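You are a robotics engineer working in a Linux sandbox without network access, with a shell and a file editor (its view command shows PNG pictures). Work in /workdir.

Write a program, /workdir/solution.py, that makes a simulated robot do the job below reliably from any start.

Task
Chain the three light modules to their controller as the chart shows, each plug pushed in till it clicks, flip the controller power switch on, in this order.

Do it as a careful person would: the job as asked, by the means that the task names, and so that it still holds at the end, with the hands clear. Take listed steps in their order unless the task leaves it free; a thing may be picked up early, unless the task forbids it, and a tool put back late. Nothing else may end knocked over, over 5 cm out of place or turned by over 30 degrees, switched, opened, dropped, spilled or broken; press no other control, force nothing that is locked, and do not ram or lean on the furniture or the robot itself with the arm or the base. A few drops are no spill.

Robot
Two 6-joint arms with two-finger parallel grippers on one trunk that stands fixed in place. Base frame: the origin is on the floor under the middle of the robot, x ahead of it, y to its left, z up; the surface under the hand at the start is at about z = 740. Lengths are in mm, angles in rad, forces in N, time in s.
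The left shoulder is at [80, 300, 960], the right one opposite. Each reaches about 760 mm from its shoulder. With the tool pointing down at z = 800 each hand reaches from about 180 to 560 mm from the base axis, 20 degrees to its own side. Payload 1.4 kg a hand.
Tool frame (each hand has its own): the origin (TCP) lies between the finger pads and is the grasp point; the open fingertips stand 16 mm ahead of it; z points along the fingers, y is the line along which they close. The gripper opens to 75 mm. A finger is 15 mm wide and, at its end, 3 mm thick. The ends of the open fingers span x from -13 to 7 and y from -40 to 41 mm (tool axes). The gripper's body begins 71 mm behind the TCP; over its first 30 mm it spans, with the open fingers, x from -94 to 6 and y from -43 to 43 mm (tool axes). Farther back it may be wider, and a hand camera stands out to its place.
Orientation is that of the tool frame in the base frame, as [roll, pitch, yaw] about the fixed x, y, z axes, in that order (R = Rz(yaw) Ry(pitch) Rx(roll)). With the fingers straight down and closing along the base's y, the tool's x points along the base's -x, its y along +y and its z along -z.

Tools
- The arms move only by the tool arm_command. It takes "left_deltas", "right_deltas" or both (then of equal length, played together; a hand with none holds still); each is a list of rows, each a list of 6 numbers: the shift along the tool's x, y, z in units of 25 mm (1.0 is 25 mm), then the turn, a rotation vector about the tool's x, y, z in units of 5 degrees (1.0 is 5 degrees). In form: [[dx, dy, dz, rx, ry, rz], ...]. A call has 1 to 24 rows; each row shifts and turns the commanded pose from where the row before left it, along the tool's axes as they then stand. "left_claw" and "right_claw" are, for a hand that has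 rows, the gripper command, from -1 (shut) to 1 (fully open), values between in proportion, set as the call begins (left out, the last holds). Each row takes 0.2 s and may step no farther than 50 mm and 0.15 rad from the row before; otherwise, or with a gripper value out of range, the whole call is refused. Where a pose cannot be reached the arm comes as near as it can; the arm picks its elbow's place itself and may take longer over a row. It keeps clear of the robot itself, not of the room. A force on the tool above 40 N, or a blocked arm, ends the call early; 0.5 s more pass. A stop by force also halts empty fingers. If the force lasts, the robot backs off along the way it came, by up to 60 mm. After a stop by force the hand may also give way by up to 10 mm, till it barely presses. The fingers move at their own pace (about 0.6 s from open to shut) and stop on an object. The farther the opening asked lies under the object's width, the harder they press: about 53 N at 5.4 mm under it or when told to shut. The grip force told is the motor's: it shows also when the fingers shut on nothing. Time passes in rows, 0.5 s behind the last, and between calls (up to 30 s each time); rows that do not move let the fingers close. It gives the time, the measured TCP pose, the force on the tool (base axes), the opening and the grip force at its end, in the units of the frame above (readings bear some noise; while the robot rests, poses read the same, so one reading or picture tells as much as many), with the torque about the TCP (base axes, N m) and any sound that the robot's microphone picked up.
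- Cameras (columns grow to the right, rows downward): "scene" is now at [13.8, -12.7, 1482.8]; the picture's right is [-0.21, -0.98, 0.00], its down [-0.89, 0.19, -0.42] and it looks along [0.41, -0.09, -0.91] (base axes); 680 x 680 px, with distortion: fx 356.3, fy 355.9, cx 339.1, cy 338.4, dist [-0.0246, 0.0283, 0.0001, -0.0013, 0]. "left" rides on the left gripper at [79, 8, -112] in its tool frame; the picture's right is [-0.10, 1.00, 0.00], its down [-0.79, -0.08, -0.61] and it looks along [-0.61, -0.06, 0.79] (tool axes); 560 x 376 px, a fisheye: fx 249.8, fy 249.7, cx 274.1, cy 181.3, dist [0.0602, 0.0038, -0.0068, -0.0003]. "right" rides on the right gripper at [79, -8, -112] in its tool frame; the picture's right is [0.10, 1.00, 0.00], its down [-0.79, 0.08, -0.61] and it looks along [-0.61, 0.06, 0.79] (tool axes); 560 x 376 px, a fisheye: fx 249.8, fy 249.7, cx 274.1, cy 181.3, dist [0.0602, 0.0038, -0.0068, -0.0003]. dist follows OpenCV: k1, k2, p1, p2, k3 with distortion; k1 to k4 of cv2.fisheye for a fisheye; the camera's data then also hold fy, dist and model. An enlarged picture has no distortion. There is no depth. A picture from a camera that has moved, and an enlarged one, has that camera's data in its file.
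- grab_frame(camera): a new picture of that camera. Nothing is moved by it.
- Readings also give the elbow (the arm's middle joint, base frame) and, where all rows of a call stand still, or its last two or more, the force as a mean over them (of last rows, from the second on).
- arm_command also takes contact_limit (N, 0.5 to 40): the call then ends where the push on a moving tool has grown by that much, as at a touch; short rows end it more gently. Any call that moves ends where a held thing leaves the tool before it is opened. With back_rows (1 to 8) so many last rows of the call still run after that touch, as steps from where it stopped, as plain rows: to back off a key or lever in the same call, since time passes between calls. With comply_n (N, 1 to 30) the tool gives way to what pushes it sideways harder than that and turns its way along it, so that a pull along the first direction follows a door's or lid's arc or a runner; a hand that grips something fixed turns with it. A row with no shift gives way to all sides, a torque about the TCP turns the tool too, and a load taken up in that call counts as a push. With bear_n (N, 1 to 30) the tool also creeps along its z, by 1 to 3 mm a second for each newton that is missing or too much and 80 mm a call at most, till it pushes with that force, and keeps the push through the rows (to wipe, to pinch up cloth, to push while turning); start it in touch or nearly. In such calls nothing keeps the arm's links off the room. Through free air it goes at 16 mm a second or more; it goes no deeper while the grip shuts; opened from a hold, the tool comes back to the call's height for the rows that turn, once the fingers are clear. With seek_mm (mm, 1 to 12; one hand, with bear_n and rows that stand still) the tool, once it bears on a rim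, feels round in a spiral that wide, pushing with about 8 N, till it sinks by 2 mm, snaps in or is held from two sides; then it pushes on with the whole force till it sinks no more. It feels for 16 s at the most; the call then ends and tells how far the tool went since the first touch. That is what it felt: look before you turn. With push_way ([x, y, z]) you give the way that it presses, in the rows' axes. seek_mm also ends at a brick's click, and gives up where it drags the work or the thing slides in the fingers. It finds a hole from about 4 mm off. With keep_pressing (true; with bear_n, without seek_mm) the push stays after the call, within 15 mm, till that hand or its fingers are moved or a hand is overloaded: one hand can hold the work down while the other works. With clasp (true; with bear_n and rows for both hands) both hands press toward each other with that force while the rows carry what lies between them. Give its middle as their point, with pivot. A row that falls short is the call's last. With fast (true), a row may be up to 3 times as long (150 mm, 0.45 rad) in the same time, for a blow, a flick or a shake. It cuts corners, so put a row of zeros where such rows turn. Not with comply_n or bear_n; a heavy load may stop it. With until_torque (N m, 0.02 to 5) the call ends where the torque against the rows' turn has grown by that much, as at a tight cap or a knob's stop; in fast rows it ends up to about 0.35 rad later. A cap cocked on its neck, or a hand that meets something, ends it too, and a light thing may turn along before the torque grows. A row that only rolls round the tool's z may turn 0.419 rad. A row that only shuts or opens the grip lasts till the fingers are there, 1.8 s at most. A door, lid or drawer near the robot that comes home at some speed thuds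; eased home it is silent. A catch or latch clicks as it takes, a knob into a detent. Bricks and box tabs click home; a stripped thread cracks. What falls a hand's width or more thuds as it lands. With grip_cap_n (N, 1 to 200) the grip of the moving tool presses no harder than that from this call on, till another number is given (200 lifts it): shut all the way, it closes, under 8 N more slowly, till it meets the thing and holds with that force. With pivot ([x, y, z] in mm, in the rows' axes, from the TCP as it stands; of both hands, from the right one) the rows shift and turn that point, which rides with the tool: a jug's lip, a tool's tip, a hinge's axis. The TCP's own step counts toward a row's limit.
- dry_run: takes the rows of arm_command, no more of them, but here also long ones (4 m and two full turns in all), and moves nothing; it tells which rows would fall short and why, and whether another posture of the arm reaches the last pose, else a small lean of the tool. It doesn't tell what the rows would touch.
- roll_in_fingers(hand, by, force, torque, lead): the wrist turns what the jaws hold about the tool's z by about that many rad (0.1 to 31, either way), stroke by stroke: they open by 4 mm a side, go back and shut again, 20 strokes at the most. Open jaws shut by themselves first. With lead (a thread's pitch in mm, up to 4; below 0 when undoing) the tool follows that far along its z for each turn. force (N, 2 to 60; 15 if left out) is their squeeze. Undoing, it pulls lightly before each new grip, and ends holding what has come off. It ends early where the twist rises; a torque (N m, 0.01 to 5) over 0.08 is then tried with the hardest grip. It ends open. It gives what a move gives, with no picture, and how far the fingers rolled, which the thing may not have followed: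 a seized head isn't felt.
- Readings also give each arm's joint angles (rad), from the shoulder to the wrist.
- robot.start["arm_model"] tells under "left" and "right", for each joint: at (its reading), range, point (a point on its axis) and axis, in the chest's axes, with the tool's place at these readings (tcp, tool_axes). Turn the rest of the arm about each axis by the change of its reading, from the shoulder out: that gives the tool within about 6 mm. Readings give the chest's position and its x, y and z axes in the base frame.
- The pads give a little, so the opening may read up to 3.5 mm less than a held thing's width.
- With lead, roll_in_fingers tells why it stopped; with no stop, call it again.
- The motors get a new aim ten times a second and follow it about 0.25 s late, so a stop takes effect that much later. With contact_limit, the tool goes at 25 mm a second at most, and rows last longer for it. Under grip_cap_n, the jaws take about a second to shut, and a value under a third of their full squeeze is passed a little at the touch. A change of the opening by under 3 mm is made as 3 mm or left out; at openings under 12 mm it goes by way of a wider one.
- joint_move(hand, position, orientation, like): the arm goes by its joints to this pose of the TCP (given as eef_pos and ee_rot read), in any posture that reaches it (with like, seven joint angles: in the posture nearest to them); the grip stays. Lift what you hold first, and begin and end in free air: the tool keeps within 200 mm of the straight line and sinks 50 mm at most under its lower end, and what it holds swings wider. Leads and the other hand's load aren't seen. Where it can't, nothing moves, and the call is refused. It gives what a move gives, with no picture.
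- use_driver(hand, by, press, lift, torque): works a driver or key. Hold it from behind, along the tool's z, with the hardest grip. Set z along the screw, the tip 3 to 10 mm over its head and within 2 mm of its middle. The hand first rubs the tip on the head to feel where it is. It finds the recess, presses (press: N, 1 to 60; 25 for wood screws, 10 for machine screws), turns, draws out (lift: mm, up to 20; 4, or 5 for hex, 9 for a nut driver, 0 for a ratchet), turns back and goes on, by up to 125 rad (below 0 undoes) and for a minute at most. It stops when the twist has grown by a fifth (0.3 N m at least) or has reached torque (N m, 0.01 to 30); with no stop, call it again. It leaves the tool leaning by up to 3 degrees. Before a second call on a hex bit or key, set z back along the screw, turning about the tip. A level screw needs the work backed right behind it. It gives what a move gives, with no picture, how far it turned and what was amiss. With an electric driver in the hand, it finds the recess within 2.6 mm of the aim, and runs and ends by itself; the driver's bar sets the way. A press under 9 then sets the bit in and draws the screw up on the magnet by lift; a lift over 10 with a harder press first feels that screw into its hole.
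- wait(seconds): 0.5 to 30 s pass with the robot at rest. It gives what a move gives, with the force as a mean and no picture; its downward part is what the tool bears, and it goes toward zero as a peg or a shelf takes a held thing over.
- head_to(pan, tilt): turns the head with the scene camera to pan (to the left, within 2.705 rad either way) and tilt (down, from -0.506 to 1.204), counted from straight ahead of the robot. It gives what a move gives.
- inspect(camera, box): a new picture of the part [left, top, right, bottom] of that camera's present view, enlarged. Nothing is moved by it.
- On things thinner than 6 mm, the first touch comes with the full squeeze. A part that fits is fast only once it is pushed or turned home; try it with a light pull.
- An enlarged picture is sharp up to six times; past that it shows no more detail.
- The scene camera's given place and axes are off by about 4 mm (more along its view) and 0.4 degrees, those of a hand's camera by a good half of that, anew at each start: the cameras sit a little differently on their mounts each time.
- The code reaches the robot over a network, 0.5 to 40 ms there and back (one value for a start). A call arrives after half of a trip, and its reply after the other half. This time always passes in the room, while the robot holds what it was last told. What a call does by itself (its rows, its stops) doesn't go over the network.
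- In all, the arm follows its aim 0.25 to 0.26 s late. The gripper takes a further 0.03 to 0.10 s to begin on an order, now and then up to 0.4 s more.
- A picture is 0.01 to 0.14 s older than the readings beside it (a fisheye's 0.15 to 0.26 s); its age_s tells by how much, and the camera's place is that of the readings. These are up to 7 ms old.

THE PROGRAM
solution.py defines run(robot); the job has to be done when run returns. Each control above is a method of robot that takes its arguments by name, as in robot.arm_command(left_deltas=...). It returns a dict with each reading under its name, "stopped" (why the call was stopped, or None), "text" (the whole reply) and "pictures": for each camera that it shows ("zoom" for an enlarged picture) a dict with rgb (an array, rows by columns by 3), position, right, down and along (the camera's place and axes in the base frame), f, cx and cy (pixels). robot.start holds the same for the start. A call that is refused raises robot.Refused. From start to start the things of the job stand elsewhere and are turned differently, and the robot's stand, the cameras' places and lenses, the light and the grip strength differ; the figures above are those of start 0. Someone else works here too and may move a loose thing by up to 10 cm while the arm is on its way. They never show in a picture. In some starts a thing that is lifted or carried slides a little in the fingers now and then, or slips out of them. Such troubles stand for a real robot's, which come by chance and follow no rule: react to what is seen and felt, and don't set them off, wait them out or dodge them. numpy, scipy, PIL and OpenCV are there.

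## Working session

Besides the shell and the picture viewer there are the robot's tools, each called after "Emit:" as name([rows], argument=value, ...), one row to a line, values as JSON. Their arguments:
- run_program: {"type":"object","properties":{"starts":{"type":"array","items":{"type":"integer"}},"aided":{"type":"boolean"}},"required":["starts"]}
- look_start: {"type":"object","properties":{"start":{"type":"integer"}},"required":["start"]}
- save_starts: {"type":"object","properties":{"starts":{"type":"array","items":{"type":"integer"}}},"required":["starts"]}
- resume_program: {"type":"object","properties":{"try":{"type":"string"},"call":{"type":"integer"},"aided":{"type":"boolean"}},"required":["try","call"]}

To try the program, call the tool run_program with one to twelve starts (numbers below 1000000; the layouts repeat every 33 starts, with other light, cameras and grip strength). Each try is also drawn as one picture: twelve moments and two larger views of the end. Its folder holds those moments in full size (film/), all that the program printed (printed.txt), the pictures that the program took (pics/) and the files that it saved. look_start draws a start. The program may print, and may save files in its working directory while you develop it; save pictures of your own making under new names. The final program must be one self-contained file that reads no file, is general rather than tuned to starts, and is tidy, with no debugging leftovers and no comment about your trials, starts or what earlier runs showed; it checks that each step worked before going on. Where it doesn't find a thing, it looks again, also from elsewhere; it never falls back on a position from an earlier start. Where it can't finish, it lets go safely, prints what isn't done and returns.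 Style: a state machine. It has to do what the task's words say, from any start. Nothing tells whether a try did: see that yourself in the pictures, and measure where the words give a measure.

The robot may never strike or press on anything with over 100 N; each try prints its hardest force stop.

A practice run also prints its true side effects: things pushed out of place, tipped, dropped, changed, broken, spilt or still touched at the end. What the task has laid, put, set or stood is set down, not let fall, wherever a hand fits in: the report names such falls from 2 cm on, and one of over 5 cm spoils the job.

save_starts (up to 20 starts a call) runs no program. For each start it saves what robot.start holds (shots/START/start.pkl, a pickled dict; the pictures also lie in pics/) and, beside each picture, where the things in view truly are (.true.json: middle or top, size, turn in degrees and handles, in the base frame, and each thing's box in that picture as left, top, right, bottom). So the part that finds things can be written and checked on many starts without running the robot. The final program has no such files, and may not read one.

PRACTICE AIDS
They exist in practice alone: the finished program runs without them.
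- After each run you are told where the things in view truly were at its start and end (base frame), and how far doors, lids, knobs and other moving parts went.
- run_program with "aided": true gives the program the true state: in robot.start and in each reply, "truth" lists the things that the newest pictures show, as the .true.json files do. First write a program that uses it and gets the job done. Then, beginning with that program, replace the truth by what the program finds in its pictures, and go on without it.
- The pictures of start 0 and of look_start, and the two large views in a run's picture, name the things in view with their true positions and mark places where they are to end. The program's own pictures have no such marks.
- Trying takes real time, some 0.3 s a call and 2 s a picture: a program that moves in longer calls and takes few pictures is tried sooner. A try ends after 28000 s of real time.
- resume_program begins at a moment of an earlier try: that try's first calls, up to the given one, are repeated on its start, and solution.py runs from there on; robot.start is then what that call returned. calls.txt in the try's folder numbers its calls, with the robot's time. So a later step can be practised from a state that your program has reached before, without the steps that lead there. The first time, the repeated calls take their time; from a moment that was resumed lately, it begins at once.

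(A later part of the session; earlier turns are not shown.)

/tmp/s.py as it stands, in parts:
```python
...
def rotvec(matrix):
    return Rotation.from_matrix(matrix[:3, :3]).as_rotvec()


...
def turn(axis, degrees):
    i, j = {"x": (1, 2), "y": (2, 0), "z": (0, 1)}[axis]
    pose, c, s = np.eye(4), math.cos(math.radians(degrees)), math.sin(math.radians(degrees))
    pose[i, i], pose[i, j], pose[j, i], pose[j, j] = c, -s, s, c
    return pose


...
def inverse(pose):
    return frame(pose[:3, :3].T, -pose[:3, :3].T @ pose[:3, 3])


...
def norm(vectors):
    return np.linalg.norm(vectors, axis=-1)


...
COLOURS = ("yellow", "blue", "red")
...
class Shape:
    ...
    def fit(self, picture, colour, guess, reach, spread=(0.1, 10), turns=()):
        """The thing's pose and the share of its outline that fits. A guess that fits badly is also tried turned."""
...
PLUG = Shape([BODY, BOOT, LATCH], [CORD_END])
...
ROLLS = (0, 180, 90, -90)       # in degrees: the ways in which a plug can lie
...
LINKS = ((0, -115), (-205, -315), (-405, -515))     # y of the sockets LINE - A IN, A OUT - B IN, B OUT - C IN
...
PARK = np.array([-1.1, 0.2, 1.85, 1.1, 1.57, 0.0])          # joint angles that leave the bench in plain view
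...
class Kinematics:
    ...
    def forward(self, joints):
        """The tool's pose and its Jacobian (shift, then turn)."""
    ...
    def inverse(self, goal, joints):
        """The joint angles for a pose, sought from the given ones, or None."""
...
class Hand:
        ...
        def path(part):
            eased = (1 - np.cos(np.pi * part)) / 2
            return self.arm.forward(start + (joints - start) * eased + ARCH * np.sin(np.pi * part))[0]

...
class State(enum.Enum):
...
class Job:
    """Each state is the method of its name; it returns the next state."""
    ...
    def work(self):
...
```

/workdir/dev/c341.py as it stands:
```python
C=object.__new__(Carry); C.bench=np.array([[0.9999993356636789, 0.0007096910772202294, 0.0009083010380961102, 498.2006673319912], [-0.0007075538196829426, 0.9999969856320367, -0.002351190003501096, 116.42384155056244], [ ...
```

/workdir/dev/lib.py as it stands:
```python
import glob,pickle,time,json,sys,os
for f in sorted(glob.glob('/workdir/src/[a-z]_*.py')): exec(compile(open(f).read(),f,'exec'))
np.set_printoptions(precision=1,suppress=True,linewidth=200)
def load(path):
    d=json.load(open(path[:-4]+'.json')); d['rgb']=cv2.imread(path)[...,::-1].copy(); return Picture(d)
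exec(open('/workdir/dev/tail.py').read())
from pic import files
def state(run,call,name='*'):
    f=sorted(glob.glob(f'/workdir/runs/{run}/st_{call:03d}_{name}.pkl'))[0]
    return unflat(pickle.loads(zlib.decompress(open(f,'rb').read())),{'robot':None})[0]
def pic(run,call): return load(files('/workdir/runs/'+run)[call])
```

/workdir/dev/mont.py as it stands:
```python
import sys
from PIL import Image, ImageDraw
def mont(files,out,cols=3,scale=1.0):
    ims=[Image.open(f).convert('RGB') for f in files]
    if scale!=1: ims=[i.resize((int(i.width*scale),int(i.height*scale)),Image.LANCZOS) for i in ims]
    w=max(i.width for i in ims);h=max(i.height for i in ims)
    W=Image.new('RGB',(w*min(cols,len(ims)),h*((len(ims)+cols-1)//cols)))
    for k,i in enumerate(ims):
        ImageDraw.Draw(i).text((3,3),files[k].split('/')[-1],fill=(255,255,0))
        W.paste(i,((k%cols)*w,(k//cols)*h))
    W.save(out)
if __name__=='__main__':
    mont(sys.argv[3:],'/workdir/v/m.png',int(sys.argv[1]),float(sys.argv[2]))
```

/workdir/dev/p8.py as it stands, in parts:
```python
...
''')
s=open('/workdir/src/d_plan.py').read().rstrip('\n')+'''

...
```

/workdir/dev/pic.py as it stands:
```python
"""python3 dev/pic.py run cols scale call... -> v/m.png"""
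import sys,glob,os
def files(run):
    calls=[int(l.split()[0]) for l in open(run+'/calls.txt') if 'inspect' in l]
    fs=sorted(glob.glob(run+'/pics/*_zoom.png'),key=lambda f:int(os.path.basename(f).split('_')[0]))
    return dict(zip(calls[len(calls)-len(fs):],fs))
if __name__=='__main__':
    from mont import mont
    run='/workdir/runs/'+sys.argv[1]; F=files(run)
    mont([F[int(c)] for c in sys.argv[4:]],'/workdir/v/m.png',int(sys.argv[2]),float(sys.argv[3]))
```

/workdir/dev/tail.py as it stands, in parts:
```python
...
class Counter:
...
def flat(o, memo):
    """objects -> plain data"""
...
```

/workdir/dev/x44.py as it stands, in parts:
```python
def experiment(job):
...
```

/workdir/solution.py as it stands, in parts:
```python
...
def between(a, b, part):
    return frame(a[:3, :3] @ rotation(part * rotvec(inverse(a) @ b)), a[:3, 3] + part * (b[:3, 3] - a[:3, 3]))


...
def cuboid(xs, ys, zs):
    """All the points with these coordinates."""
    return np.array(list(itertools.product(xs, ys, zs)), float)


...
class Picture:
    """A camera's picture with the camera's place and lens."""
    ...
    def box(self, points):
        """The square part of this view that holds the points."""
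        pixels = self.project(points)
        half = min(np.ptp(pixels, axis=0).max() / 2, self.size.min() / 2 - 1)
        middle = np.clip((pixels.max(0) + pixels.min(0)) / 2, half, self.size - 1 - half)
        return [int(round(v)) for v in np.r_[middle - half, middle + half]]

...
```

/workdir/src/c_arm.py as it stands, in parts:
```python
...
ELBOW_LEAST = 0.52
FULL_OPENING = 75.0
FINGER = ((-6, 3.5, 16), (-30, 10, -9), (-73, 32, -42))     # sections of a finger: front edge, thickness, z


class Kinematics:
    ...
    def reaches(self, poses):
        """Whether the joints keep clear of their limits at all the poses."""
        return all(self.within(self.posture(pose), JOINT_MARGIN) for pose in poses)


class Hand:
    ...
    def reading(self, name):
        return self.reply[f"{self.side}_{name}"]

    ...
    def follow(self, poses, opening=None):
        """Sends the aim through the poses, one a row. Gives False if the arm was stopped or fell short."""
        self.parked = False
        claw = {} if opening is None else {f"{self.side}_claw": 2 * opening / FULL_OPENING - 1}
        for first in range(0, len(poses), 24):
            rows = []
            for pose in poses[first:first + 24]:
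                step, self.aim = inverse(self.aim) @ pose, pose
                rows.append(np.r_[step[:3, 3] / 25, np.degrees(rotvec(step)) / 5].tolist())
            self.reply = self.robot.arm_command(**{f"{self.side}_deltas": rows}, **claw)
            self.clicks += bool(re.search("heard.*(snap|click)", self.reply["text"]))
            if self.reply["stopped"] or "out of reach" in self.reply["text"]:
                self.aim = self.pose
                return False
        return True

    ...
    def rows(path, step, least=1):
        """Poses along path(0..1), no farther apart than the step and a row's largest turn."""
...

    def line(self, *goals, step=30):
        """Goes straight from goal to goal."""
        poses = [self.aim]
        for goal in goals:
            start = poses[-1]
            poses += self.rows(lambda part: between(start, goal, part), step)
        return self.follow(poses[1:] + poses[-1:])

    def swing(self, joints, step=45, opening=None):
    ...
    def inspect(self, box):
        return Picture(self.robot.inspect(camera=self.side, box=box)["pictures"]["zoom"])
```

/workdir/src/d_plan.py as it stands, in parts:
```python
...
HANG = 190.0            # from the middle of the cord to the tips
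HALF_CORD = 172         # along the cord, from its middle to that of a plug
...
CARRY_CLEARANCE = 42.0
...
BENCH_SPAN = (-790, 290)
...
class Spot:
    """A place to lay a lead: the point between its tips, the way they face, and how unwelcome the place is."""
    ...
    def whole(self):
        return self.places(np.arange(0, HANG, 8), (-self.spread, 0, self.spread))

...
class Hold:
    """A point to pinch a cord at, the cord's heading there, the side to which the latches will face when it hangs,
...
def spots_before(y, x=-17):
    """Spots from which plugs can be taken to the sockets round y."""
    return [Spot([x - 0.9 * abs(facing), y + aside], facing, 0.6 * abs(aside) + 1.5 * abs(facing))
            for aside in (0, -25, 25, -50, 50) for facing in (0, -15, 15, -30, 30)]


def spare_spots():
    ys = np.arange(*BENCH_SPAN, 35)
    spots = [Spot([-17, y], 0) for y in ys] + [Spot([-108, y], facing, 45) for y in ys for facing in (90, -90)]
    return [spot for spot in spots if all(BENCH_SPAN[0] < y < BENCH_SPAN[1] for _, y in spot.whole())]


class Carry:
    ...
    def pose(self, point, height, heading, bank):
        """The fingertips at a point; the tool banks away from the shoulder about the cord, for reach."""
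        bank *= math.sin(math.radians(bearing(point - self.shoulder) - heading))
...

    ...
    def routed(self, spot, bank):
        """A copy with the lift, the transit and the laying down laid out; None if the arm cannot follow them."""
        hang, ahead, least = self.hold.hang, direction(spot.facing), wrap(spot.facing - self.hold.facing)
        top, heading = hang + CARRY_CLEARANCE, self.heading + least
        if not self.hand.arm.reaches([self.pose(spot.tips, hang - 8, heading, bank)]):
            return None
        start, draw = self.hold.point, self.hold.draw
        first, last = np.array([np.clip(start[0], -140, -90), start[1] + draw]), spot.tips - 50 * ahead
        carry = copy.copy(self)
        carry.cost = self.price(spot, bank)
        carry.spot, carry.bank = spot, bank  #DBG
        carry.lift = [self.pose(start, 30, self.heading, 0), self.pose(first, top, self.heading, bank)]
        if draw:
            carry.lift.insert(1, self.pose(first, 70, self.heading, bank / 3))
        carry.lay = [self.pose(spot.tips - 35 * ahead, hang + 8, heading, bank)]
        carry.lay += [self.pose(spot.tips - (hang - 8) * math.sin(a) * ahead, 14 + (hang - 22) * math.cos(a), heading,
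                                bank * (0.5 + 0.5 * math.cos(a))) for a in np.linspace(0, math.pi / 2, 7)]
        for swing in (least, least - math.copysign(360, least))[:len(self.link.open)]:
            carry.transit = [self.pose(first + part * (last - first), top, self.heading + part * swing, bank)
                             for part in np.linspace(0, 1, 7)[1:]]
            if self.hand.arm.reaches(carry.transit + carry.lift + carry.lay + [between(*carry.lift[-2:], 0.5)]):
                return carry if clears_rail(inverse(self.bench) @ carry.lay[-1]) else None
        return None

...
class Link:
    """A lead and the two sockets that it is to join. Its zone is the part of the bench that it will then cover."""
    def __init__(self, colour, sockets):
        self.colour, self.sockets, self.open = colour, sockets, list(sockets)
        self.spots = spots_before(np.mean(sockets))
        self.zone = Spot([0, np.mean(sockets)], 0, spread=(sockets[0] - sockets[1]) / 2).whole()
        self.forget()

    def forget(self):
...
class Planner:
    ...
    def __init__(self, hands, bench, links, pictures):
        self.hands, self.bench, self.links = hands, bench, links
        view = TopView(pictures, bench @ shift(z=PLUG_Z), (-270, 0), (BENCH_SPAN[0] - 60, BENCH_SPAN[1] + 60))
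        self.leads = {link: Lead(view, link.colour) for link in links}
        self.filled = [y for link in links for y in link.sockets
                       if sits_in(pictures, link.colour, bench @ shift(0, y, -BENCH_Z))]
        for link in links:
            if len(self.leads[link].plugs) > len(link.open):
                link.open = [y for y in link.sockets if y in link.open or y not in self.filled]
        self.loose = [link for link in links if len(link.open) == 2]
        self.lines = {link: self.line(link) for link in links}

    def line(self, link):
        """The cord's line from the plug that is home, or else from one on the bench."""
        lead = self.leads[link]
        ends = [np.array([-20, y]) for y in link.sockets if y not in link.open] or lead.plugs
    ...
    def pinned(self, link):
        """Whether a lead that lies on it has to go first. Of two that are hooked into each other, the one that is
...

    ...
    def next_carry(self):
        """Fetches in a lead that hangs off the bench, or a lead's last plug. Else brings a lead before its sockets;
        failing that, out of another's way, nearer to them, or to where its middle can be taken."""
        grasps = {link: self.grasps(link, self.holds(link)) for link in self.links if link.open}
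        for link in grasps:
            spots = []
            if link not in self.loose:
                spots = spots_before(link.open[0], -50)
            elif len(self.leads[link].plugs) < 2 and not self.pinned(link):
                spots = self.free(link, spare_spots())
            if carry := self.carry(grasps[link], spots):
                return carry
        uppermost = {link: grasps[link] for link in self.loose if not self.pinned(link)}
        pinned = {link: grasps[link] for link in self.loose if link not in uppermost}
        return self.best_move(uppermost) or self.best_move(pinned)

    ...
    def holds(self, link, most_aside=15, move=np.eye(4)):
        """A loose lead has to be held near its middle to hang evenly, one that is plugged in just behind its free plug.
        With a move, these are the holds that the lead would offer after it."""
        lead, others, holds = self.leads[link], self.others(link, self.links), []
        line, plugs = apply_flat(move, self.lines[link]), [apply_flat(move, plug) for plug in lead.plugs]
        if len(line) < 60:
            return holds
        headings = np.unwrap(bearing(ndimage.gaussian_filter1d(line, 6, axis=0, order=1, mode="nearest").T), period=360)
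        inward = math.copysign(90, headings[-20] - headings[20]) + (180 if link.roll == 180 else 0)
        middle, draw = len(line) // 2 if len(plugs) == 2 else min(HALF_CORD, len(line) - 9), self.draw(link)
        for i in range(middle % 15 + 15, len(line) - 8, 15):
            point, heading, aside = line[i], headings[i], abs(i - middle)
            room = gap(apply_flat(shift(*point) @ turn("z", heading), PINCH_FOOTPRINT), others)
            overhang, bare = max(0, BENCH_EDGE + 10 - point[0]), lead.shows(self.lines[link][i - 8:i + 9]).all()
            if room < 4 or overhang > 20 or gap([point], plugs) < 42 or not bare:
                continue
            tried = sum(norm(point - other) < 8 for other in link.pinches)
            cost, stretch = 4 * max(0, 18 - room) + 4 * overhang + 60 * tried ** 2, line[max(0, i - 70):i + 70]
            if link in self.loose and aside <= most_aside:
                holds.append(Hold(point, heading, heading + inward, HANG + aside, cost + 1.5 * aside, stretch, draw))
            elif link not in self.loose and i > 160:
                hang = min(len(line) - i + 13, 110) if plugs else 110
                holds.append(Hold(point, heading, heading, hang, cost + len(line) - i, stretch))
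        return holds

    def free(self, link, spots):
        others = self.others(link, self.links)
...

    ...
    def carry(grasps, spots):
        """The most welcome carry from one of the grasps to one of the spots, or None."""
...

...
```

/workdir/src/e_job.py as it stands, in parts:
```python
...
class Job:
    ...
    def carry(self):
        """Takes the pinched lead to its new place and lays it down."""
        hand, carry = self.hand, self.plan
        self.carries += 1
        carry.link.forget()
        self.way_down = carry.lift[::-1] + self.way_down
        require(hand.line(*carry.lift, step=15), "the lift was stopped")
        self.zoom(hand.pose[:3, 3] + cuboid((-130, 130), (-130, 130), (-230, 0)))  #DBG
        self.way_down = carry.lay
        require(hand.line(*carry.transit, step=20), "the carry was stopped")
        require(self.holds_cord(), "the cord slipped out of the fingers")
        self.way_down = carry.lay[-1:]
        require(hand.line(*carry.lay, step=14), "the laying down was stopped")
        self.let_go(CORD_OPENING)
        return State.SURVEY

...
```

View /workdir/v/m.png

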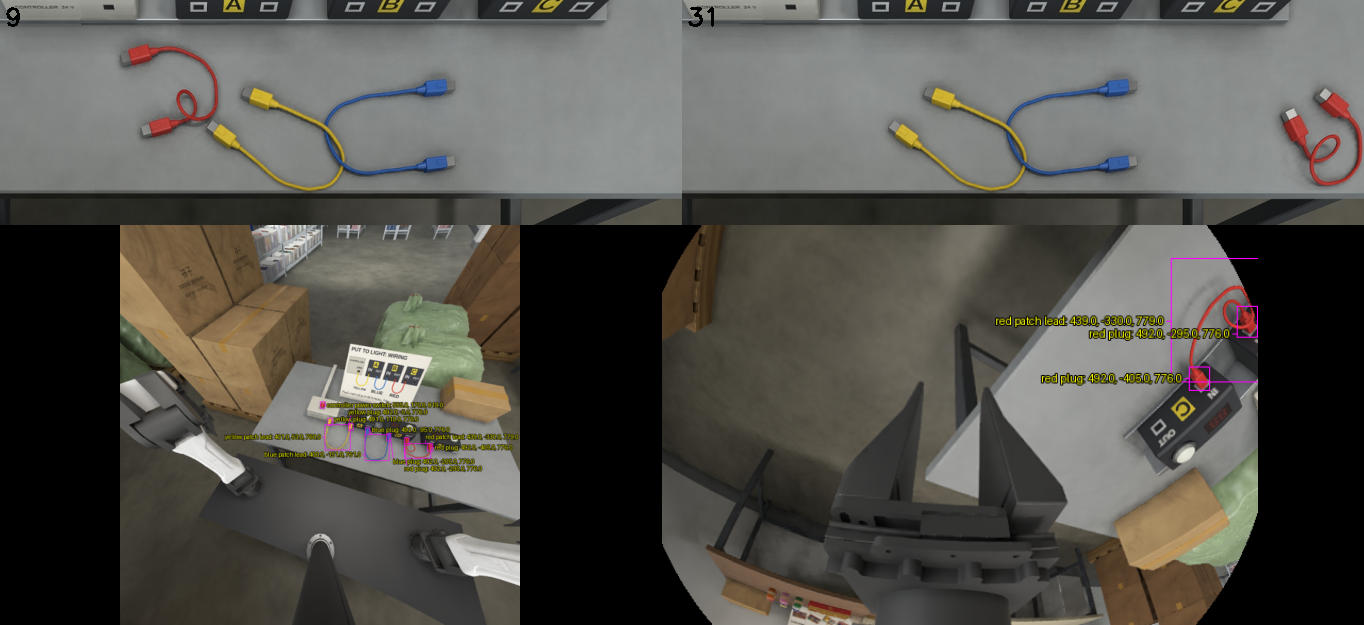

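Emit:
save_starts(starts=[343,1003,1036,1069,1102,1135,1168,2000,2001,2002,2003,2004,2005,2006,2007,2008,2009,2010,2011,2012])

```text
shots/343: start.pkl, pics/000_scene.true.json, pics/000_right.true.json, pics/000_left.true.json
shots/1003: start.pkl, pics/000_scene.true.json, pics/000_right.true.json, pics/000_left.true.json
shots/1036: start.pkl, pics/000_scene.true.json, pics/000_right.true.json, pics/000_left.true.json
shots/1069: start.pkl, pics/000_scene.true.json, pics/000_right.true.json, pics/000_left.true.json
shots/1102: start.pkl, pics/000_scene.true.json, pics/000_right.true.json, pics/000_left.true.json
shots/1135: start.pkl, pics/000_scene.true.json, pics/000_right.true.json, pics/000_left.true.json
shots/1168: start.pkl, pics/000_scene.true.json, pics/000_right.true.json, pics/000_left.true.json
shots/2000: start.pkl, pics/000_scene.true.json, pics/000_right.true.json, pics/000_left.true.json
shots/2001: start.pkl, pics/000_scene.true.json, pics/000_right.true.json, pics/000_left.true.json
shots/2002: start.pkl, pics/000_scene.true.json, pics/000_right.true.json, pics/000_left.true.json
shots/2003: start.pkl, pics/000_scene.true.json, pics/000_right.true.json, pics/000_left.true.json
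shots/2004: start.pkl, pics/000_scene.true.json, pics/000_right.true.json, pics/000_left.true.json
shots/2005: start.pkl, pics/000_scene.true.json, pics/000_right.true.json, pics/000_left.true.json
shots/2006: start.pkl, pics/000_scene.true.json, pics/000_right.true.json, pics/000_left.true.json
shots/2007: start.pkl, pics/000_scene.true.json, pics/000_right.true.json, pics/000_left.true.json
shots/2008: start.pkl, pics/000_scene.true.json, pics/000_right.true.json, pics/000_left.true.json
shots/2009: start.pkl, pics/000_scene.true.json, pics/000_right.true.json, pics/000_left.true.json
shots/2010: start.pkl, pics/000_scene.true.json, pics/000_right.true.json, pics/000_left.true.json
shots/2011: start.pkl, pics/000_scene.true.json, pics/000_right.true.json, pics/000_left.true.json
shots/2012: start.pkl, pics/000_scene.true.json, pics/000_right.true.json, pics/000_left.true.json
```

```bash
cd /workdir/dev; cat > knots.py <<'EOF'
import glob,json,numpy as np
n=0
for f in sorted(glob.glob('/workdir/shots/*/pics/*scene.true.json'),key=lambda f:int(f.split('/')[3])):
    T=json.load(open(f)); T=T if isinstance(T,list) else T['things']; k=int(f.split('/')[3]); n+=1
    for c in ('yellow','blue','red'):
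        L=[t for t in T if t['name']==c+' patch lead']; P=[t['centre'] for t in T if t['name']==c+' plug']
        if L and len(P)==2:
            d=np.linalg.norm(np.mean(P,0)[:2]-L[0]['centre'][:2])
            if d<78 or L[0]['centre'][2]>747: print(k,k%33,c,round(d),L[0]['centre'][2])
print(n,'starts')
EOF
python3 knots.py; ls /workdir/shots | sort -n | tr '\n' ' '
```

```text
13 13 red 59 749.0
343 13 red 59 749.0
1003 13 red 59 749.0
1036 13 red 59 749.0
1069 13 red 59 749.0
1102 13 red 59 749.0
1135 13 red 59 749.0
1168 13 red 59 749.0
54 starts
0 1 2 3 4 5 6 7 8 9 10 11 12 13 14 15 16 17 18 19 20 21 22 23 24 25 26 27 28 29 30 31 32 341 343 1003 1036 1069 1102 1135 1168 2000 2001 2002 2003 2004 2005 2006 2007 2008 2009 2010 2011 2012 
```

```bash
cd /workdir && python3 - <<'EOF'
def edit(f,a,b):
    s=open(f).read(); assert s.count(a)==1,(f,a,s.count(a)); open(f,'w').write(s.replace(a,b))
edit('src/c_arm.py','''    def line(self, *goals, step=30):
        """Goes straight from goal to goal."""
        poses = [self.aim]
        for goal in goals:
            start = poses[-1]
            poses += self.rows(lambda part: between(start, goal, part), step)
        return self.follow(poses[1:] + poses[-1:])
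''','''    def through(self, goals, step):
        """The aim, and rows that lead on from it straight from goal to goal."""
        poses = [self.aim]
        for goal in goals:
            start = poses[-1]
            poses += self.rows(lambda part: between(start, goal, part), step)
        return poses

    def line(self, *goals, step=30):
        poses = self.through(goals, step)
        return self.follow(poses[1:] + poses[-1:])

    def glide(self, *goals, step):
        """Goes from goal to goal without setting a hanging lead swinging: each row is the mean of four, which last
        as long as one swing does."""
        poses = self.through(goals, step)
        for first in range(0, len(poses) - 1, MOST_ROWS - 3):
            part = poses[first:first + MOST_ROWS - 2]
            part = part[:1] * 2 + part + part[-1:] * 3
            for span in (1, 2):
                part = [between(a, b, 0.5) for a, b in zip(part, part[span:])]
            if not self.follow(part):
                return False
        return True
''')
edit('src/c_arm.py','range(0, len(poses), 24):','range(0, len(poses), MOST_ROWS):')
edit('src/c_arm.py','poses[first:first + 24]','poses[first:first + MOST_ROWS]')
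edit('src/c_arm.py','FULL_OPENING = 75.0\n','FULL_OPENING = 75.0\nMOST_ROWS = 24\n')
edit('src/d_plan.py','''        """A copy with the lift, the transit and the laying down laid out; None if the arm cannot follow them."""
''','''        """A copy with the lift, the transit and the laying down laid out; None if the arm cannot follow them.
        The tips touch the bench before the hand draws back, so that the plugs lean after it."""
''')
edit('src/d_plan.py','''        top, heading = hang + CARRY_CLEARANCE, self.heading + least
        if not self.hand.arm.reaches([self.pose(spot.tips, hang - 8, heading, bank)]):
''','''        top, heading = (max(hang, HANG) if len(self.link.open) == 2 else hang) + CARRY_CLEARANCE, self.heading + least
        if not self.hand.arm.reaches([self.pose(spot.tips, hang - 20, heading, bank)]):
''')
edit('src/d_plan.py','''        carry.lay = [self.pose(spot.tips - 35 * ahead, hang + 8, heading, bank)]
        carry.lay += [self.pose(spot.tips - (hang - 8) * math.sin(a) * ahead, 14 + (hang - 22) * math.cos(a), heading,
                                bank * (0.5 + 0.5 * math.cos(a))) for a in np.linspace(0, math.pi / 2, 7)]
''','''        carry.lay = [self.pose(spot.tips - (hang - 8) * math.sin(a) * ahead, 14 + (hang - 34) * math.cos(a), heading,
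                               bank * (0.5 + 0.5 * math.cos(a))) for a in np.linspace(0, math.pi / 2, 7)]
''')
edit('src/d_plan.py','''        With a move, these are the holds that the lead would offer after it."""''','''        A knot or a curl shortens it. With a move, these are the holds that the lead would offer after it."""''')
edit('src/d_plan.py','''                holds.append(Hold(point, heading, heading + inward, HANG + aside, cost + 1.5 * aside, stretch, draw))
''','''                hang = HANG + aside - (max(0, HALF_CORD - middle) if len(plugs) == 2 else 0)
                holds.append(Hold(point, heading, heading + inward, hang, cost + 1.5 * aside, stretch, draw))
''')
edit('src/d_plan.py','hang = min(len(line) - i + 13, 110) if plugs else 110','hang = min(len(line) - i + 25, 115) if plugs else 115')
edit('src/e_job.py','hand.line(*carry.transit, step=20)','hand.glide(*carry.transit, step=20)')
edit('src/e_job.py','hand.line(*carry.lay, step=14)','hand.glide(*carry.lay, step=14)')
EOF
cat > dev/x53.py <<'EOF'
def run(robot):
    h = object.__new__(Hand); h.robot, h.side, h.aim, h.clicks = robot, 'right', AIM, 0
    s = Picture(robot.grab_frame(camera='scene')['pictures']['scene'])
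    def plugs(y):
        T = [t for t in robot.inspect(camera='scene', box=s.box(cuboid((280, 510), (y - 110, y + 110), (740, 800))))['truth'] if 'red plug' in t['name']]
        return '/'.join('%d' % (t['centre'][0] - h.pose[0, 3]) for t in T)
    for y, bank in ((-720, 25), (-600, 0), (-600, 45)):
        P = lambda x, z, b=bank, dy=0: C.pose(np.array([-17 + x, y + dy]), z, HEAD, b)
        out = []
        for hang in (116, 132, 150, 166, 180, 190, 198, 206, 216):
            ok = h.line(P(-100, 232, dy=40), step=15) & h.glide(P(-50, 232), step=20)
            lay = [P(-(hang - 8) * math.sin(a), 14 + (hang - 34) * math.cos(a), bank * (.5 + .5 * math.cos(a))) for a in np.linspace(0, math.pi / 2, 7)]
            ok &= h.glide(*lay[:5], step=14); a = plugs(y + 110); ok &= h.glide(*lay[5:], step=14)
            out.append('%d:%s>%s%s' % (hang, a, plugs(y + 110), '' if ok and h.reading('opening') > .5 else '!'))
        print(y, bank, ' '.join(out))
EOF
cat src/*.py dev/c341.py dev/x53.py > solution.py
```

```text
(no output)
```

Emit:
resume_program(try="045_start341", call=25, aided=true)

```text
start 341: the program ran to its end; ended at 404 s after 171 calls; force stops 0; side effects: wj red lead is still touched; picture: runs/054_start341/film.png
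truly, at the start (base frame, mm): yellow patch lead middle [370.0, -114.0, 743.0]; yellow plug middle [333.0, -15.0, 747.0], turned -7.0 degrees; yellow plug middle [432.0, -27.0, 747.0], turned -7.0 degrees; blue patch lead middle [437.0, -258.0, 743.0]; blue plug middle [448.0, -364.0, 747.0], turned 158.0 degrees; blue plug middle [355.0, -325.0, 747.0], turned 158.0 degrees; red patch lead middle [381.0, 39.0, 743.0]; red plug middle [323.0, 132.0, 747.0], turned -1.0 degrees; red plug middle [423.0, 131.0, 747.0], turned -1.0 degrees; controller power switch middle [555.0, 170.0, 819.0], turned to -7.0 degrees (shut -7.0, open 7.0)
truly, at the end (base frame, mm): yellow patch lead middle [371.0, -114.0, 743.0]; yellow plug middle [337.0, -16.0, 747.0], turned -10.0 degrees; yellow plug middle [432.0, -27.0, 747.0], turned -7.0 degrees; blue patch lead middle [437.0, -258.0, 743.0]; blue plug middle [448.0, -364.0, 747.0], turned 158.0 degrees; blue plug middle [355.0, -325.0, 747.0], turned 158.0 degrees; red patch lead middle [317.0, -488.0, 751.0]; red plug middle [404.0, -442.0, 748.0], turned -115.0 degrees; red plug middle [407.0, -541.0, 747.0], turned -88.0 degrees; controller power switch middle [555.0, 170.0, 819.0], turned to -7.0 degrees (shut -7.0, open 7.0)
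truly, parts that move: controller power switch turns from -7 (shut) to 7 (open) degrees: -7 at the start, -7 to -7 on the way, -7 at the end
-720 25 116:-100/-130>-121/-132 132:-71/-117>-56/-112 150:96/102>110/114 166:116/130>131/144 180:113/125>131/143 190:109/121>130/144 198:102/121>130/143 206:105/116>129/143 216:101/115>129/141
-600 0 116:-124/-129>-121/-132! 132:104/-117>118/-121! 150:113/-75>123/-93! 166:117/123>131/137! 180:112/118>130/137! 190:109/113>130/137! 198:100/111>129/137! 206:15/2>133/139! 216:-4/-22>132/136!
-600 45 116:95/-107>113/-128 132:100/-101>119/-114 150:113/-95>132/-84 166:113/119>134/139 180:111/115>133/138 190:100/102>133/138 198:102/95>132/134 206:102/100>132/136 216:104/97>133/136
```

```bash
cd /workdir && python3 - <<'EOF'
def edit(f,a,b):
    s=open(f).read(); assert s.count(a)==1,(f,a,s.count(a)); open(f,'w').write(s.replace(a,b))
D='src/d_plan.py'
edit(D,'hang - 20, heading','hang - 18, heading')
edit(D,'14 + (hang - 34) *','14 + (hang - 32) *')
edit(D,'A knot or a curl shortens it. With a move','With a move')
edit(D,'hang = HANG + aside - (max(0, HALF_CORD - middle) if len(plugs) == 2 else 0)','hang = HANG + aside - (max(0, HALF_CORD - link.length / 2) if link.length else 0)')
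edit(D,'''        self.zone = Spot([0, np.mean(sockets)], 0, spread=(sockets[0] - sockets[1]) / 2).whole()
''','''        self.zone = Spot([0, np.mean(sockets)], 0, spread=(sockets[0] - sockets[1]) / 2).whole()
        self.length = 0     # from plug to plug, the most that it was seen to have; a knot shortens it
''')
edit(D,'''        self.lines = {link: self.line(link) for link in links}
''','''        self.lines = {link: self.line(link) for link in links}
        for link in self.loose:
            if len(self.leads[link].plugs) == 2:
                link.length = max(link.length, len(self.lines[link]))
''')
edit(D,'''        """Fetches in a lead that hangs off the bench, or a lead's last plug. Else brings a lead before its sockets;
        failing that, out of another's way, nearer to them, or to where its middle can be taken."""
''','''        """Fetches in a lead's last plug. A lead that hangs off the bench or has curled up may come down anyhow, so it
        is laid along the bench, far from the edge. Else brings a lead before its sockets; failing that, out of
        another's way, nearer to them, or to where its middle can be taken."""
''')
edit(D,'''            spots = []
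            if link not in self.loose:
                spots = spots_before(link.open[0], -50)
            elif len(self.leads[link].plugs) < 2 and not self.pinned(link):
                spots = self.free(link, spare_spots())
''','''            spots, astray = [], len(self.leads[link].plugs) < 2 or len(self.lines[link]) < 0.92 * link.length
            if link not in self.loose:
                spots = spots_before(link.open[0], -50)
            elif astray and not self.pinned(link):
                spots = self.free(link, spare_spots(across_cost=150))
''')
edit(D,'''def spare_spots():
    ys = np.arange(*BENCH_SPAN, 35)
    spots = [Spot([-17, y], 0) for y in ys] + [Spot([-108, y], facing, 45) for y in ys for facing in (90, -90)]
''','''def spare_spots(across_cost=0.0):
    """Spots across the bench and along it."""
    ys = np.arange(*BENCH_SPAN, 35)
    spots = [Spot([-17, y], 0, across_cost) for y in ys]
    spots += [Spot([-108, y], facing, 45) for y in ys for facing in (90, -90)]
''')
EOF
cd dev; cat > o19.py <<'EOF'
"""job state for resuming 045_start341 at call 241"""
exec(open('/workdir/dev/lib.py').read())
class Rb: pass
rb=Rb(); rb.start=pickle.load(open('/workdir/shots/341/start.pkl','rb')); rb.Refused=None
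job=Job(Counter(rb)); job.links=[Link(c,s) for c,s in zip(COLOURS,LINKS)]
for l in job.links: l.length=344
job.links[0].open=[]; job.links[1].open=[]
for h in job.hands: h.aim=h.arm.forward(PARK)[0]; h.parked=True; h.reply={}
b=base64.b64encode(zlib.compress(pickle.dumps(flat([job,State.ORIENT],{})))).decode()
open('/workdir/dev/r341.py','w').write("RESUME=(241,%r)\ndef experiment(job):\n    for h in job.hands: h.reply=job.robot.start\n    job.work()\n"%b)
EOF
python3 o19.py; cd ..; ./mk exp dev/r341.py; (cd dev; OMP_NUM_THREADS=1 timeout 550 python3 o12.py 0 > /tmp/o12.txt 2>&1; grep -c . /tmp/o12.txt; grep -c "STUCK\|LOOP" /tmp/o12.txt; tail -3 /tmp/o12.txt | cut -c1-200)
```

```text
1584 solution.py
33
0
30a ; yR a15 l10 b25>-57/30; [y]; bR a15 l22 b0>-260; [b]; rR a15 b25>-460; [r] T1
31a y<b ; rR a15 l-22 b25>-615; bR l10 b25>-475; yR l10 b25>-57/30; [y]; bR b25>-260; [b]; rR b25>-460; [r] T4
32a y<b ; bR a15 b60>-755/-90; rL a15 l22 b25>-90; rR b25>-460; [r]; yR l10 b25>-57/30; [y]; bR l10 b25>-260; [b] T5
```

Emit:
resume_program(try="045_start341", call=241, aided=true)

```text
start 341: the program ran to its end; ended at 764 s after 320 calls; force stops 0; side effects: wj red lead a on the floor; wj red lead b on the floor; picture: runs/055_start341/film.png
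truly, at the start (base frame, mm): yellow patch lead middle [370.0, -114.0, 743.0]; yellow plug middle [333.0, -15.0, 747.0], turned -7.0 degrees; yellow plug middle [432.0, -27.0, 747.0], turned -7.0 degrees; blue patch lead middle [437.0, -258.0, 743.0]; blue plug middle [448.0, -364.0, 747.0], turned 158.0 degrees; blue plug middle [355.0, -325.0, 747.0], turned 158.0 degrees; red patch lead middle [381.0, 39.0, 743.0]; red plug middle [323.0, 132.0, 747.0], turned -1.0 degrees; red plug middle [423.0, 131.0, 747.0], turned -1.0 degrees; controller power switch middle [555.0, 170.0, 819.0], turned to -7.0 degrees (shut -7.0, open 7.0)
truly, at the end (base frame, mm): yellow patch lead middle [401.0, 52.0, 761.0]; yellow plug middle [492.0, 110.0, 775.0], turned -90.0 degrees; yellow plug middle [492.0, -5.0, 776.0], turned -90.0 degrees; blue patch lead middle [401.0, -151.0, 760.0]; blue plug middle [492.0, -95.0, 776.0], turned -90.0 degrees; blue plug middle [492.0, -205.0, 775.0], turned -90.0 degrees; red patch lead middle [167.0, -323.0, 14.0]; red plug middle [262.0, -358.0, 18.0], turned -65.0 degrees; controller power switch middle [555.0, 170.0, 819.0], turned to -7.0 degrees (shut -7.0, open 7.0)
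truly, parts that move: controller power switch turns from -7 (shut) to 7 (open) degrees: -7 at the start, -7 to -7 on the way, -7 at the end
```

```bash
cd /workdir && cp final_v2.py solution.py; grep -v "^ORIENT\|^RECOVER\|^ *$\|^SURVEY" runs/055_start341/printed.txt | cut -c1-150 | uniq | head -42; python3 - <<'EOF'
import cv2,numpy as np
im=cv2.imread('/workdir/runs/055_start341/top.png'); n=im.shape[0]//270; print(n)
t=[im[i*270:(i+1)*270,640:1180] for i in range(min(n,9))]; t+=[t[0]*0]*(-len(t)%3)
cv2.imwrite('/workdir/v/m.png',cv2.resize(np.vstack([np.hstack(t[i:i+3]) for i in range(0,len(t),3)]),None,fx=.8,fy=.8,interpolation=cv2.INTER_AREA))
EOF
```

```text
   [('r', [[-65, -675, -10], [-133, -746, -104]])] [0, -115, -205, -315]
   red right at [-175.3 -673.8] draw 0 facing -75 hang 190 lean 0 bank 25 cost 52 -> [-108. -755.] -90
   cord [ 6. 16.] 0.64 down [ 0.5 -1.5  1.7] tilt 0.00 | #256 op1.8  
   cord gap 0.0 | #258 op1.5  
   cord gap 0.7 | #262 op1.8  
   [('r', [[-61, -644, -86], [-111, -705, -52]])] [0, -115, -205, -315]
   red right at [-152.6 -560.9] draw 0 facing -50 hang 190 lean 0 bank 0 cost 0 -> [ -17. -460.] 0
   cord [13. 13.] 0.64 down [-0.3  0.   3.6] tilt 0.00 | #277 op2.1  
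   cord gap 0.5 | #279 op2.1  
   cord gap 0.4 | #283 op2.1  
   [('r', [[-96, -404, -28], [-62, -492, 12]])] [0, -115, -205, -315]
   red right to -515 
   plug [-7.2 -3.4 12.   3.4 27.8  0.4] 0.44 0.47 0.43 0.36 | #295 op34.2  
   plug [-21.8  -6.4  31.6  -0.9  58.2   1.3] 0.45 0.45 0.47 0.52 | #297 op34.2  
   plug [ 5.5 -4.9 -6.3 -0.1 -2.7  3.3] 0.90 0.98 0.61 0.75 | #303 op34.2  
pick: the plug does not lie latch up
   [('r', [[-96, -404, -28], [-62, -493, 12]])] [0, -115, -205, -315]
   red right at [-208.7 -458.4] draw 0 facing -169 hang 190 lean 0 bank 25 cost 7 -> [ -17. -460.] 0
   cord [ 1. -6.] 1.0 down [1.1 1.1 4.9] tilt 0.00 | #321 op2.4  
   cord gap 0.0 | #323 op2.4  
   cord gap 0.2 | #328 op2.4  
   [('r', [[-96, -401, -4], [-163, -490, -124]])] [0, -115, -205, -315]
   red right at [-216.1 -411.8] draw 0 facing -66 hang 190 lean 0 bank 25 cost 52 -> [-108. -755.] -90
   cord [-14. -13.] 0.62 down [ 0.6 -0.9  3.2] tilt 0.08 | #344 op2.7  
   cord gap 0.0 | #346 op2.7  
   cord gap 0.3 | #350 op2.7  
   [('r', [[-170, -628, 152], [-22, -659, -70]])] [0, -115, -205, -315]
   red right at [-101.5 -600.1] draw 0 facing -11 hang 190 lean 0 bank 25 cost 52 -> [-108. -755.] -90
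pinch: the cord is not where it was
   [('r', [[-199, -599, -134], [-26, -657, -82]])] [0, -115, -205, -315]
   red right at [ -98.2 -510.1] draw 0 facing -125 hang 190 lean 10 bank 25 cost 22 -> [ -17. -460.] 0
   cord [ 8. -4.] 0.99 down [-0.3 -0.2  3.8] tilt 0.00 | #381 op3.0  
   cord gap 0.5 | #383 op3.0  
   cord gap 0.5 | #387 op3.0  
   [('r', [[-76, -371, 40], [-21, -511, 62]])] [0, -115, -205, -315]
   red right at [-151.4 -517.6] draw 0 facing 19 hang 190 lean 0 bank 0 cost 0 -> [ -17. -460.] 0
   cord [ 8. -3.] 1.0 down [ 0.3 -0.8  3.7] tilt 0.00 | #403 op2.4  
   cord gap 0.4 | #405 op2.1  
   cord gap 0.4 | #409 op2.1  
   [('r', [[-69, -387, -10], [-154, -526, -120]])] [0, -115, -205, -315]
   red right at [-221.1 -421.1] draw 0 facing -25 hang 190 lean 0 bank 0 cost 20 -> [ -17. -460.] 0
   cord [-1. -9.] 0.75 down [0.6 1.7 4.9] tilt 0.08 | #424 op2.4  
20
```

View /workdir/v/m.png

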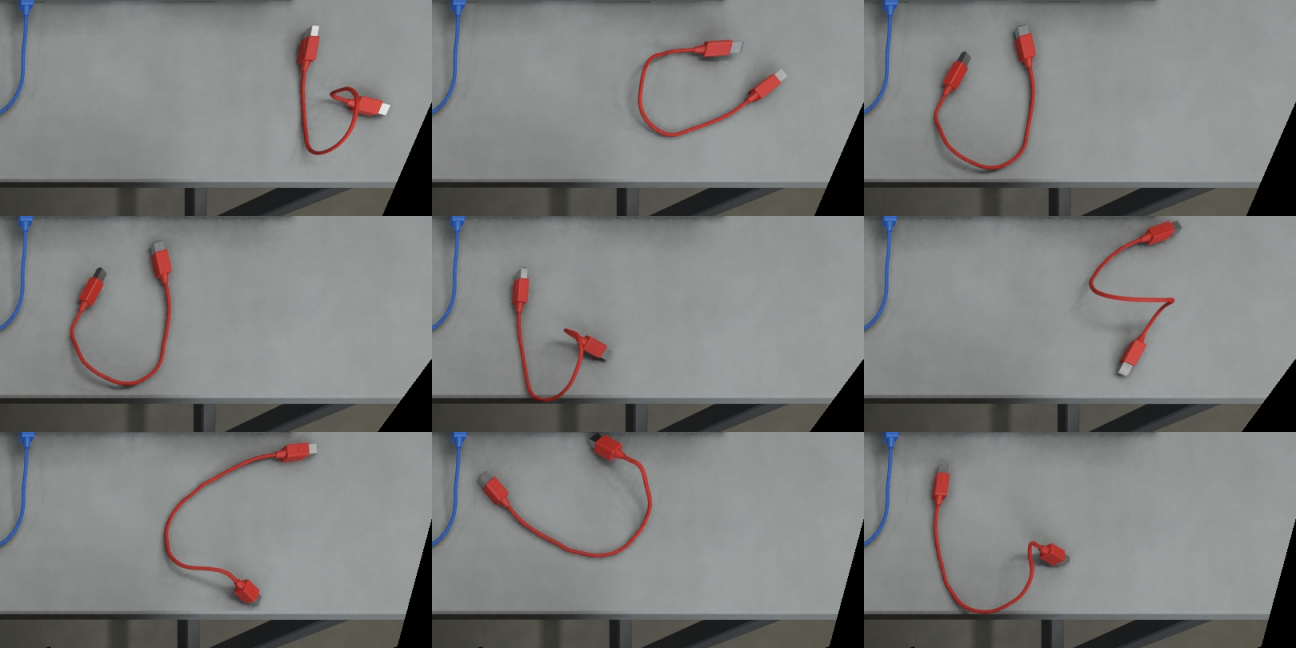

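```bash
cd /workdir/dev && sed -i 's/^job.links\[0\].open=.*$//; s/RESUME=(241/RESUME=(30/' o19.py && python3 o19.py; cd ..; ./mk exp dev/r341.py
```

```text
1584 solution.py
```

Emit:
resume_program(try="045_start341", call=30, aided=true)

```text
start 341: the program ran to its end; ended at 1127 s after 739 calls; force stops 2, the hardest at 40 N; side effects: none; picture: runs/056_start341/film.png
truly, at the start (base frame, mm): yellow patch lead middle [370.0, -114.0, 743.0]; yellow plug middle [333.0, -15.0, 747.0], turned -7.0 degrees; yellow plug middle [432.0, -27.0, 747.0], turned -7.0 degrees; blue patch lead middle [437.0, -258.0, 743.0]; blue plug middle [448.0, -364.0, 747.0], turned 158.0 degrees; blue plug middle [355.0, -325.0, 747.0], turned 158.0 degrees; red patch lead middle [381.0, 39.0, 743.0]; red plug middle [323.0, 132.0, 747.0], turned -1.0 degrees; red plug middle [423.0, 131.0, 747.0], turned -1.0 degrees; controller power switch middle [555.0, 170.0, 819.0], turned to -7.0 degrees (shut -7.0, open 7.0)
truly, at the end (base frame, mm): yellow patch lead middle [401.0, 53.0, 762.0]; yellow plug middle [492.0, 110.0, 776.0], turned -90.0 degrees; yellow plug middle [492.0, -5.0, 776.0], turned -90.0 degrees; blue patch lead middle [401.0, -150.0, 761.0]; blue plug middle [492.0, -95.0, 776.0], turned -90.0 degrees; blue plug middle [492.0, -205.0, 776.0], turned -90.0 degrees; red patch lead middle [370.0, -357.0, 755.0]; red plug middle [492.0, -295.0, 775.0], turned -90.0 degrees; red plug middle [408.0, -439.0, 754.0], turned -99.0 degrees; controller power switch middle [555.0, 170.0, 819.0], turned to -7.0 degrees (shut -7.0, open 7.0)
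truly, parts that move: controller power switch turns from -7 (shut) to 7 (open) degrees: -7 at the start, -7 to -7 on the way, -7 at the end
```

```bash
cd /workdir && cp final_v2.py solution.py; grep "red\|^pick\|^pinch\|^survey\|^carry\|^align\|^push\|Not" runs/056_start341/printed.txt | cut -c1-110 | uniq | head -40; python3 - <<'EOF'
import cv2,numpy as np
im=cv2.imread('/workdir/runs/056_start341/top.png'); n=im.shape[0]//270; print(n)
t=[im[i*270:(i+1)*270,660:1160] for i in [0,1,2]+list(range(7,min(n,20)))]; t+=[t[0]*0]*(-len(t)%4)
cv2.imwrite('/workdir/v/m.png',cv2.resize(np.vstack([np.hstack(t[i:i+4]) for i in range(0,len(t),4)]),None,fx=.66,fy=.66,interpolation=cv2.INTER_AREA))
EOF
```

```text
   red right at [-175.3 -673.8] draw 0 facing -76 hang 190 lean 0 bank 25 cost 52 -> [-108. -755.] -90
   red right at [-148.9 -546.4] draw 0 facing -90 hang 190 lean 0 bank 25 cost 52 -> [-108. -755.] -90
pinch: the cord is not where it was
   red right at [-135.  -551.3] draw 0 facing -113 hang 205 lean 10 bank 0 cost 82 -> [-108. -685.] -90
pinch: the cord is not where it was
   red right at [-185.  -562.1] draw 0 facing 7 hang 190 lean 10 bank 0 cost 60 -> [-108. -580.] 90
   red right at [-141.1 -772.9] draw 0 facing 96 hang 190 lean 10 bank 25 cost 22 -> [ -17. -460.] 0
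   red right to -515 
pick: the plug does not lie latch up
   red right at [-213.  -445.3] draw 0 facing -177 hang 190 lean 0 bank 25 cost 7 -> [ -17. -460.] 0
   red right at [-215.9 -445.4] draw 0 facing -12 hang 190 lean 0 bank 0 cost 0 -> [ -17. -460.] 0
   red right at [-207.  -421.6] draw 0 facing 0 hang 190 lean 0 bank 0 cost 0 -> [ -17. -460.] 0
pinch: the cord is not where it was
   red right at [-205.1 -407.1] draw 0 facing -18 hang 205 lean 0 bank 25 cost 30 -> [ -17. -460.] 0
   red right to -405 
pick: the plug is not where it was
   red right to -405 
pick: the plug is not where it was
   red right at [-220.6 -465.3] draw 0 facing 10 hang 190 lean 0 bank 0 cost 18 -> [ -17. -460.] 0
   red right at [-205.9 -440.4] draw 0 facing -5 hang 190 lean 0 bank 0 cost 0 -> [ -17. -460.] 0
   red right at [-215.9 -442.8] draw 0 facing -4 hang 190 lean 0 bank 0 cost 0 -> [ -17. -460.] 0
   red right to -515 
pick: the plug is not where it was
   red right to -515 
pick: the plug is not where it was
   red right at [-202.9 -468.3] draw 0 facing 14 hang 190 lean 0 bank 0 cost 0 -> [ -17. -460.] 0
   red right to -405 
pick: the plug is not where it was
   red right to -405 
pick: the plug is not where it was
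   red right at [-211.  -462.7] draw 0 facing -2 hang 190 lean 0 bank 0 cost 0 -> [ -17. -460.] 0
   red right to -405 
   red right to -515 
pick: the plug is not where it was
   red right to -515 
pick: the plug is not where it was
Not done: 1 of the red lead's plugs still to be plugged in.
Not done: the controller is not switched on.
31
```

View /workdir/v/m.png

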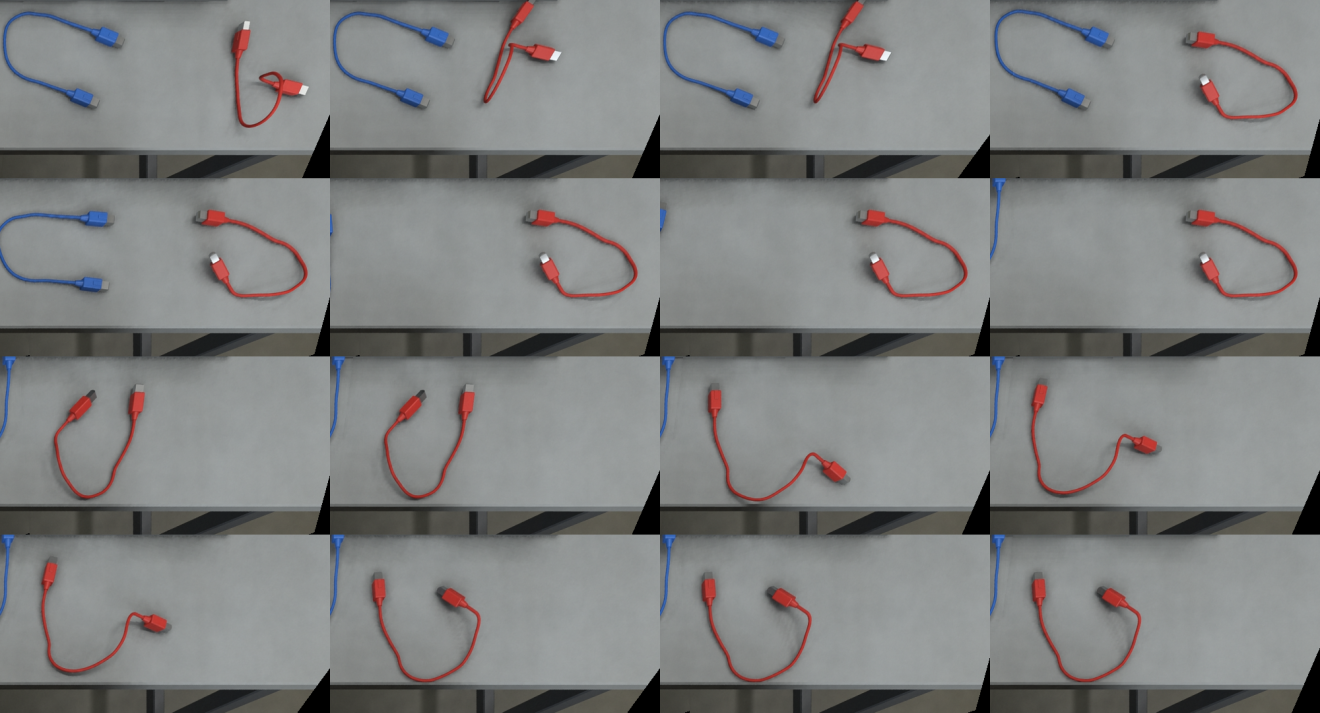

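```bash
cd /workdir/dev; cat > t19.py <<'EOF'
exec(open('/workdir/dev/lib.py').read())
from multiprocessing import Pool
from mont import mont
run='056_start341'; F=files('/workdir/runs/'+run)
SK=[turn('z',a)@turn('y',b) for b in (0,15,30,45,60) for a in (0,15,-15,30,-30)]
def one(call):
    job=state(run,call,'PICK'); out=[]
    nxt=min(int(os.path.basename(f)[3:6]) for f in glob.glob(f'/workdir/runs/{run}/st_*') if int(os.path.basename(f)[3:6])>call)
    cs=[c for c in sorted(F) if call<c<=nxt][:4]; pks=[p for p in (job.plan.partner,job.plan) if p]
    for pk,cc in zip(pks,(cs[:2],cs[2:])):
        plug=pk.plug
        for c,reach in zip(cc,(42,12)):
            p=load(F[c]); fits={}
            for r in ROLLS:
                R=turn('x',r); fits[r]=PLUG.fit(p,pk.link.colour,plug@R,reach,turns=[inverse(R)@s@R for s in SK[1:]])
            roll=max(ROLLS,key=lambda r:fits[r][1]+(0.02 if r==0 else 0)); plug=fits[roll][0]@turn('x',-roll)
            d=inverse(pk.plug)@plug
            if norm(rotvec(d))>.25 or fits[roll][1]<.9: out.append((c,'%d %s %s'%(c,' '.join('%.2f'%fits[r][1] for r in ROLLS),np.r_[d[:3,3],Rotation.from_matrix(d[:3,:3]).as_euler('ZYX',degrees=True)].round().astype(int))))
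    return out
cs=[int(os.path.basename(f)[3:6]) for f in sorted(glob.glob(f'/workdir/runs/{run}/st_*_PICK.pkl'))][4:]
with Pool(2) as p: R=sum(p.map(one,cs),[])
print('\n'.join(r[1] for r in R)); mont([F[r[0]] for r in R][:10],'/workdir/v/m.png',5,.4)
EOF
OMP_NUM_THREADS=1 timeout 570 python3 t19.py
```

```text
369 0.57 0.58 0.47 0.44 [-16   0  11  -1  43  -1]
371 0.41 0.40 0.38 0.35 [-11   1   7   0  44   5]
497 0.44 0.52 0.48 0.48 [ 11   2  -8 -25   9  20]
513 0.41 0.50 0.47 0.47 [ 18   3  -7 -25  10  20]
603 1.00 0.91 0.66 0.69 [  0   0   0 -24  27  -1]
623 1.00 0.91 0.67 0.68 [ -3  -1   0 -22  27  -1]
658 0.99 0.91 0.67 0.70 [  5   4   1 -22  27   8]
672 1.00 0.91 0.67 0.60 [  2   2   1 -22  27   8]
709 1.00 0.90 0.59 0.74 [ -1   1   0 -20  29  -1]
711 1.00 0.92 0.53 0.41 [ -1  -1   4 -20  29  -2]
753 0.42 0.44 0.45 0.41 [ 13   0 -10 -25   7   8]
767 0.40 0.41 0.50 0.47 [ 24   6 -14 -28   7   4]
```

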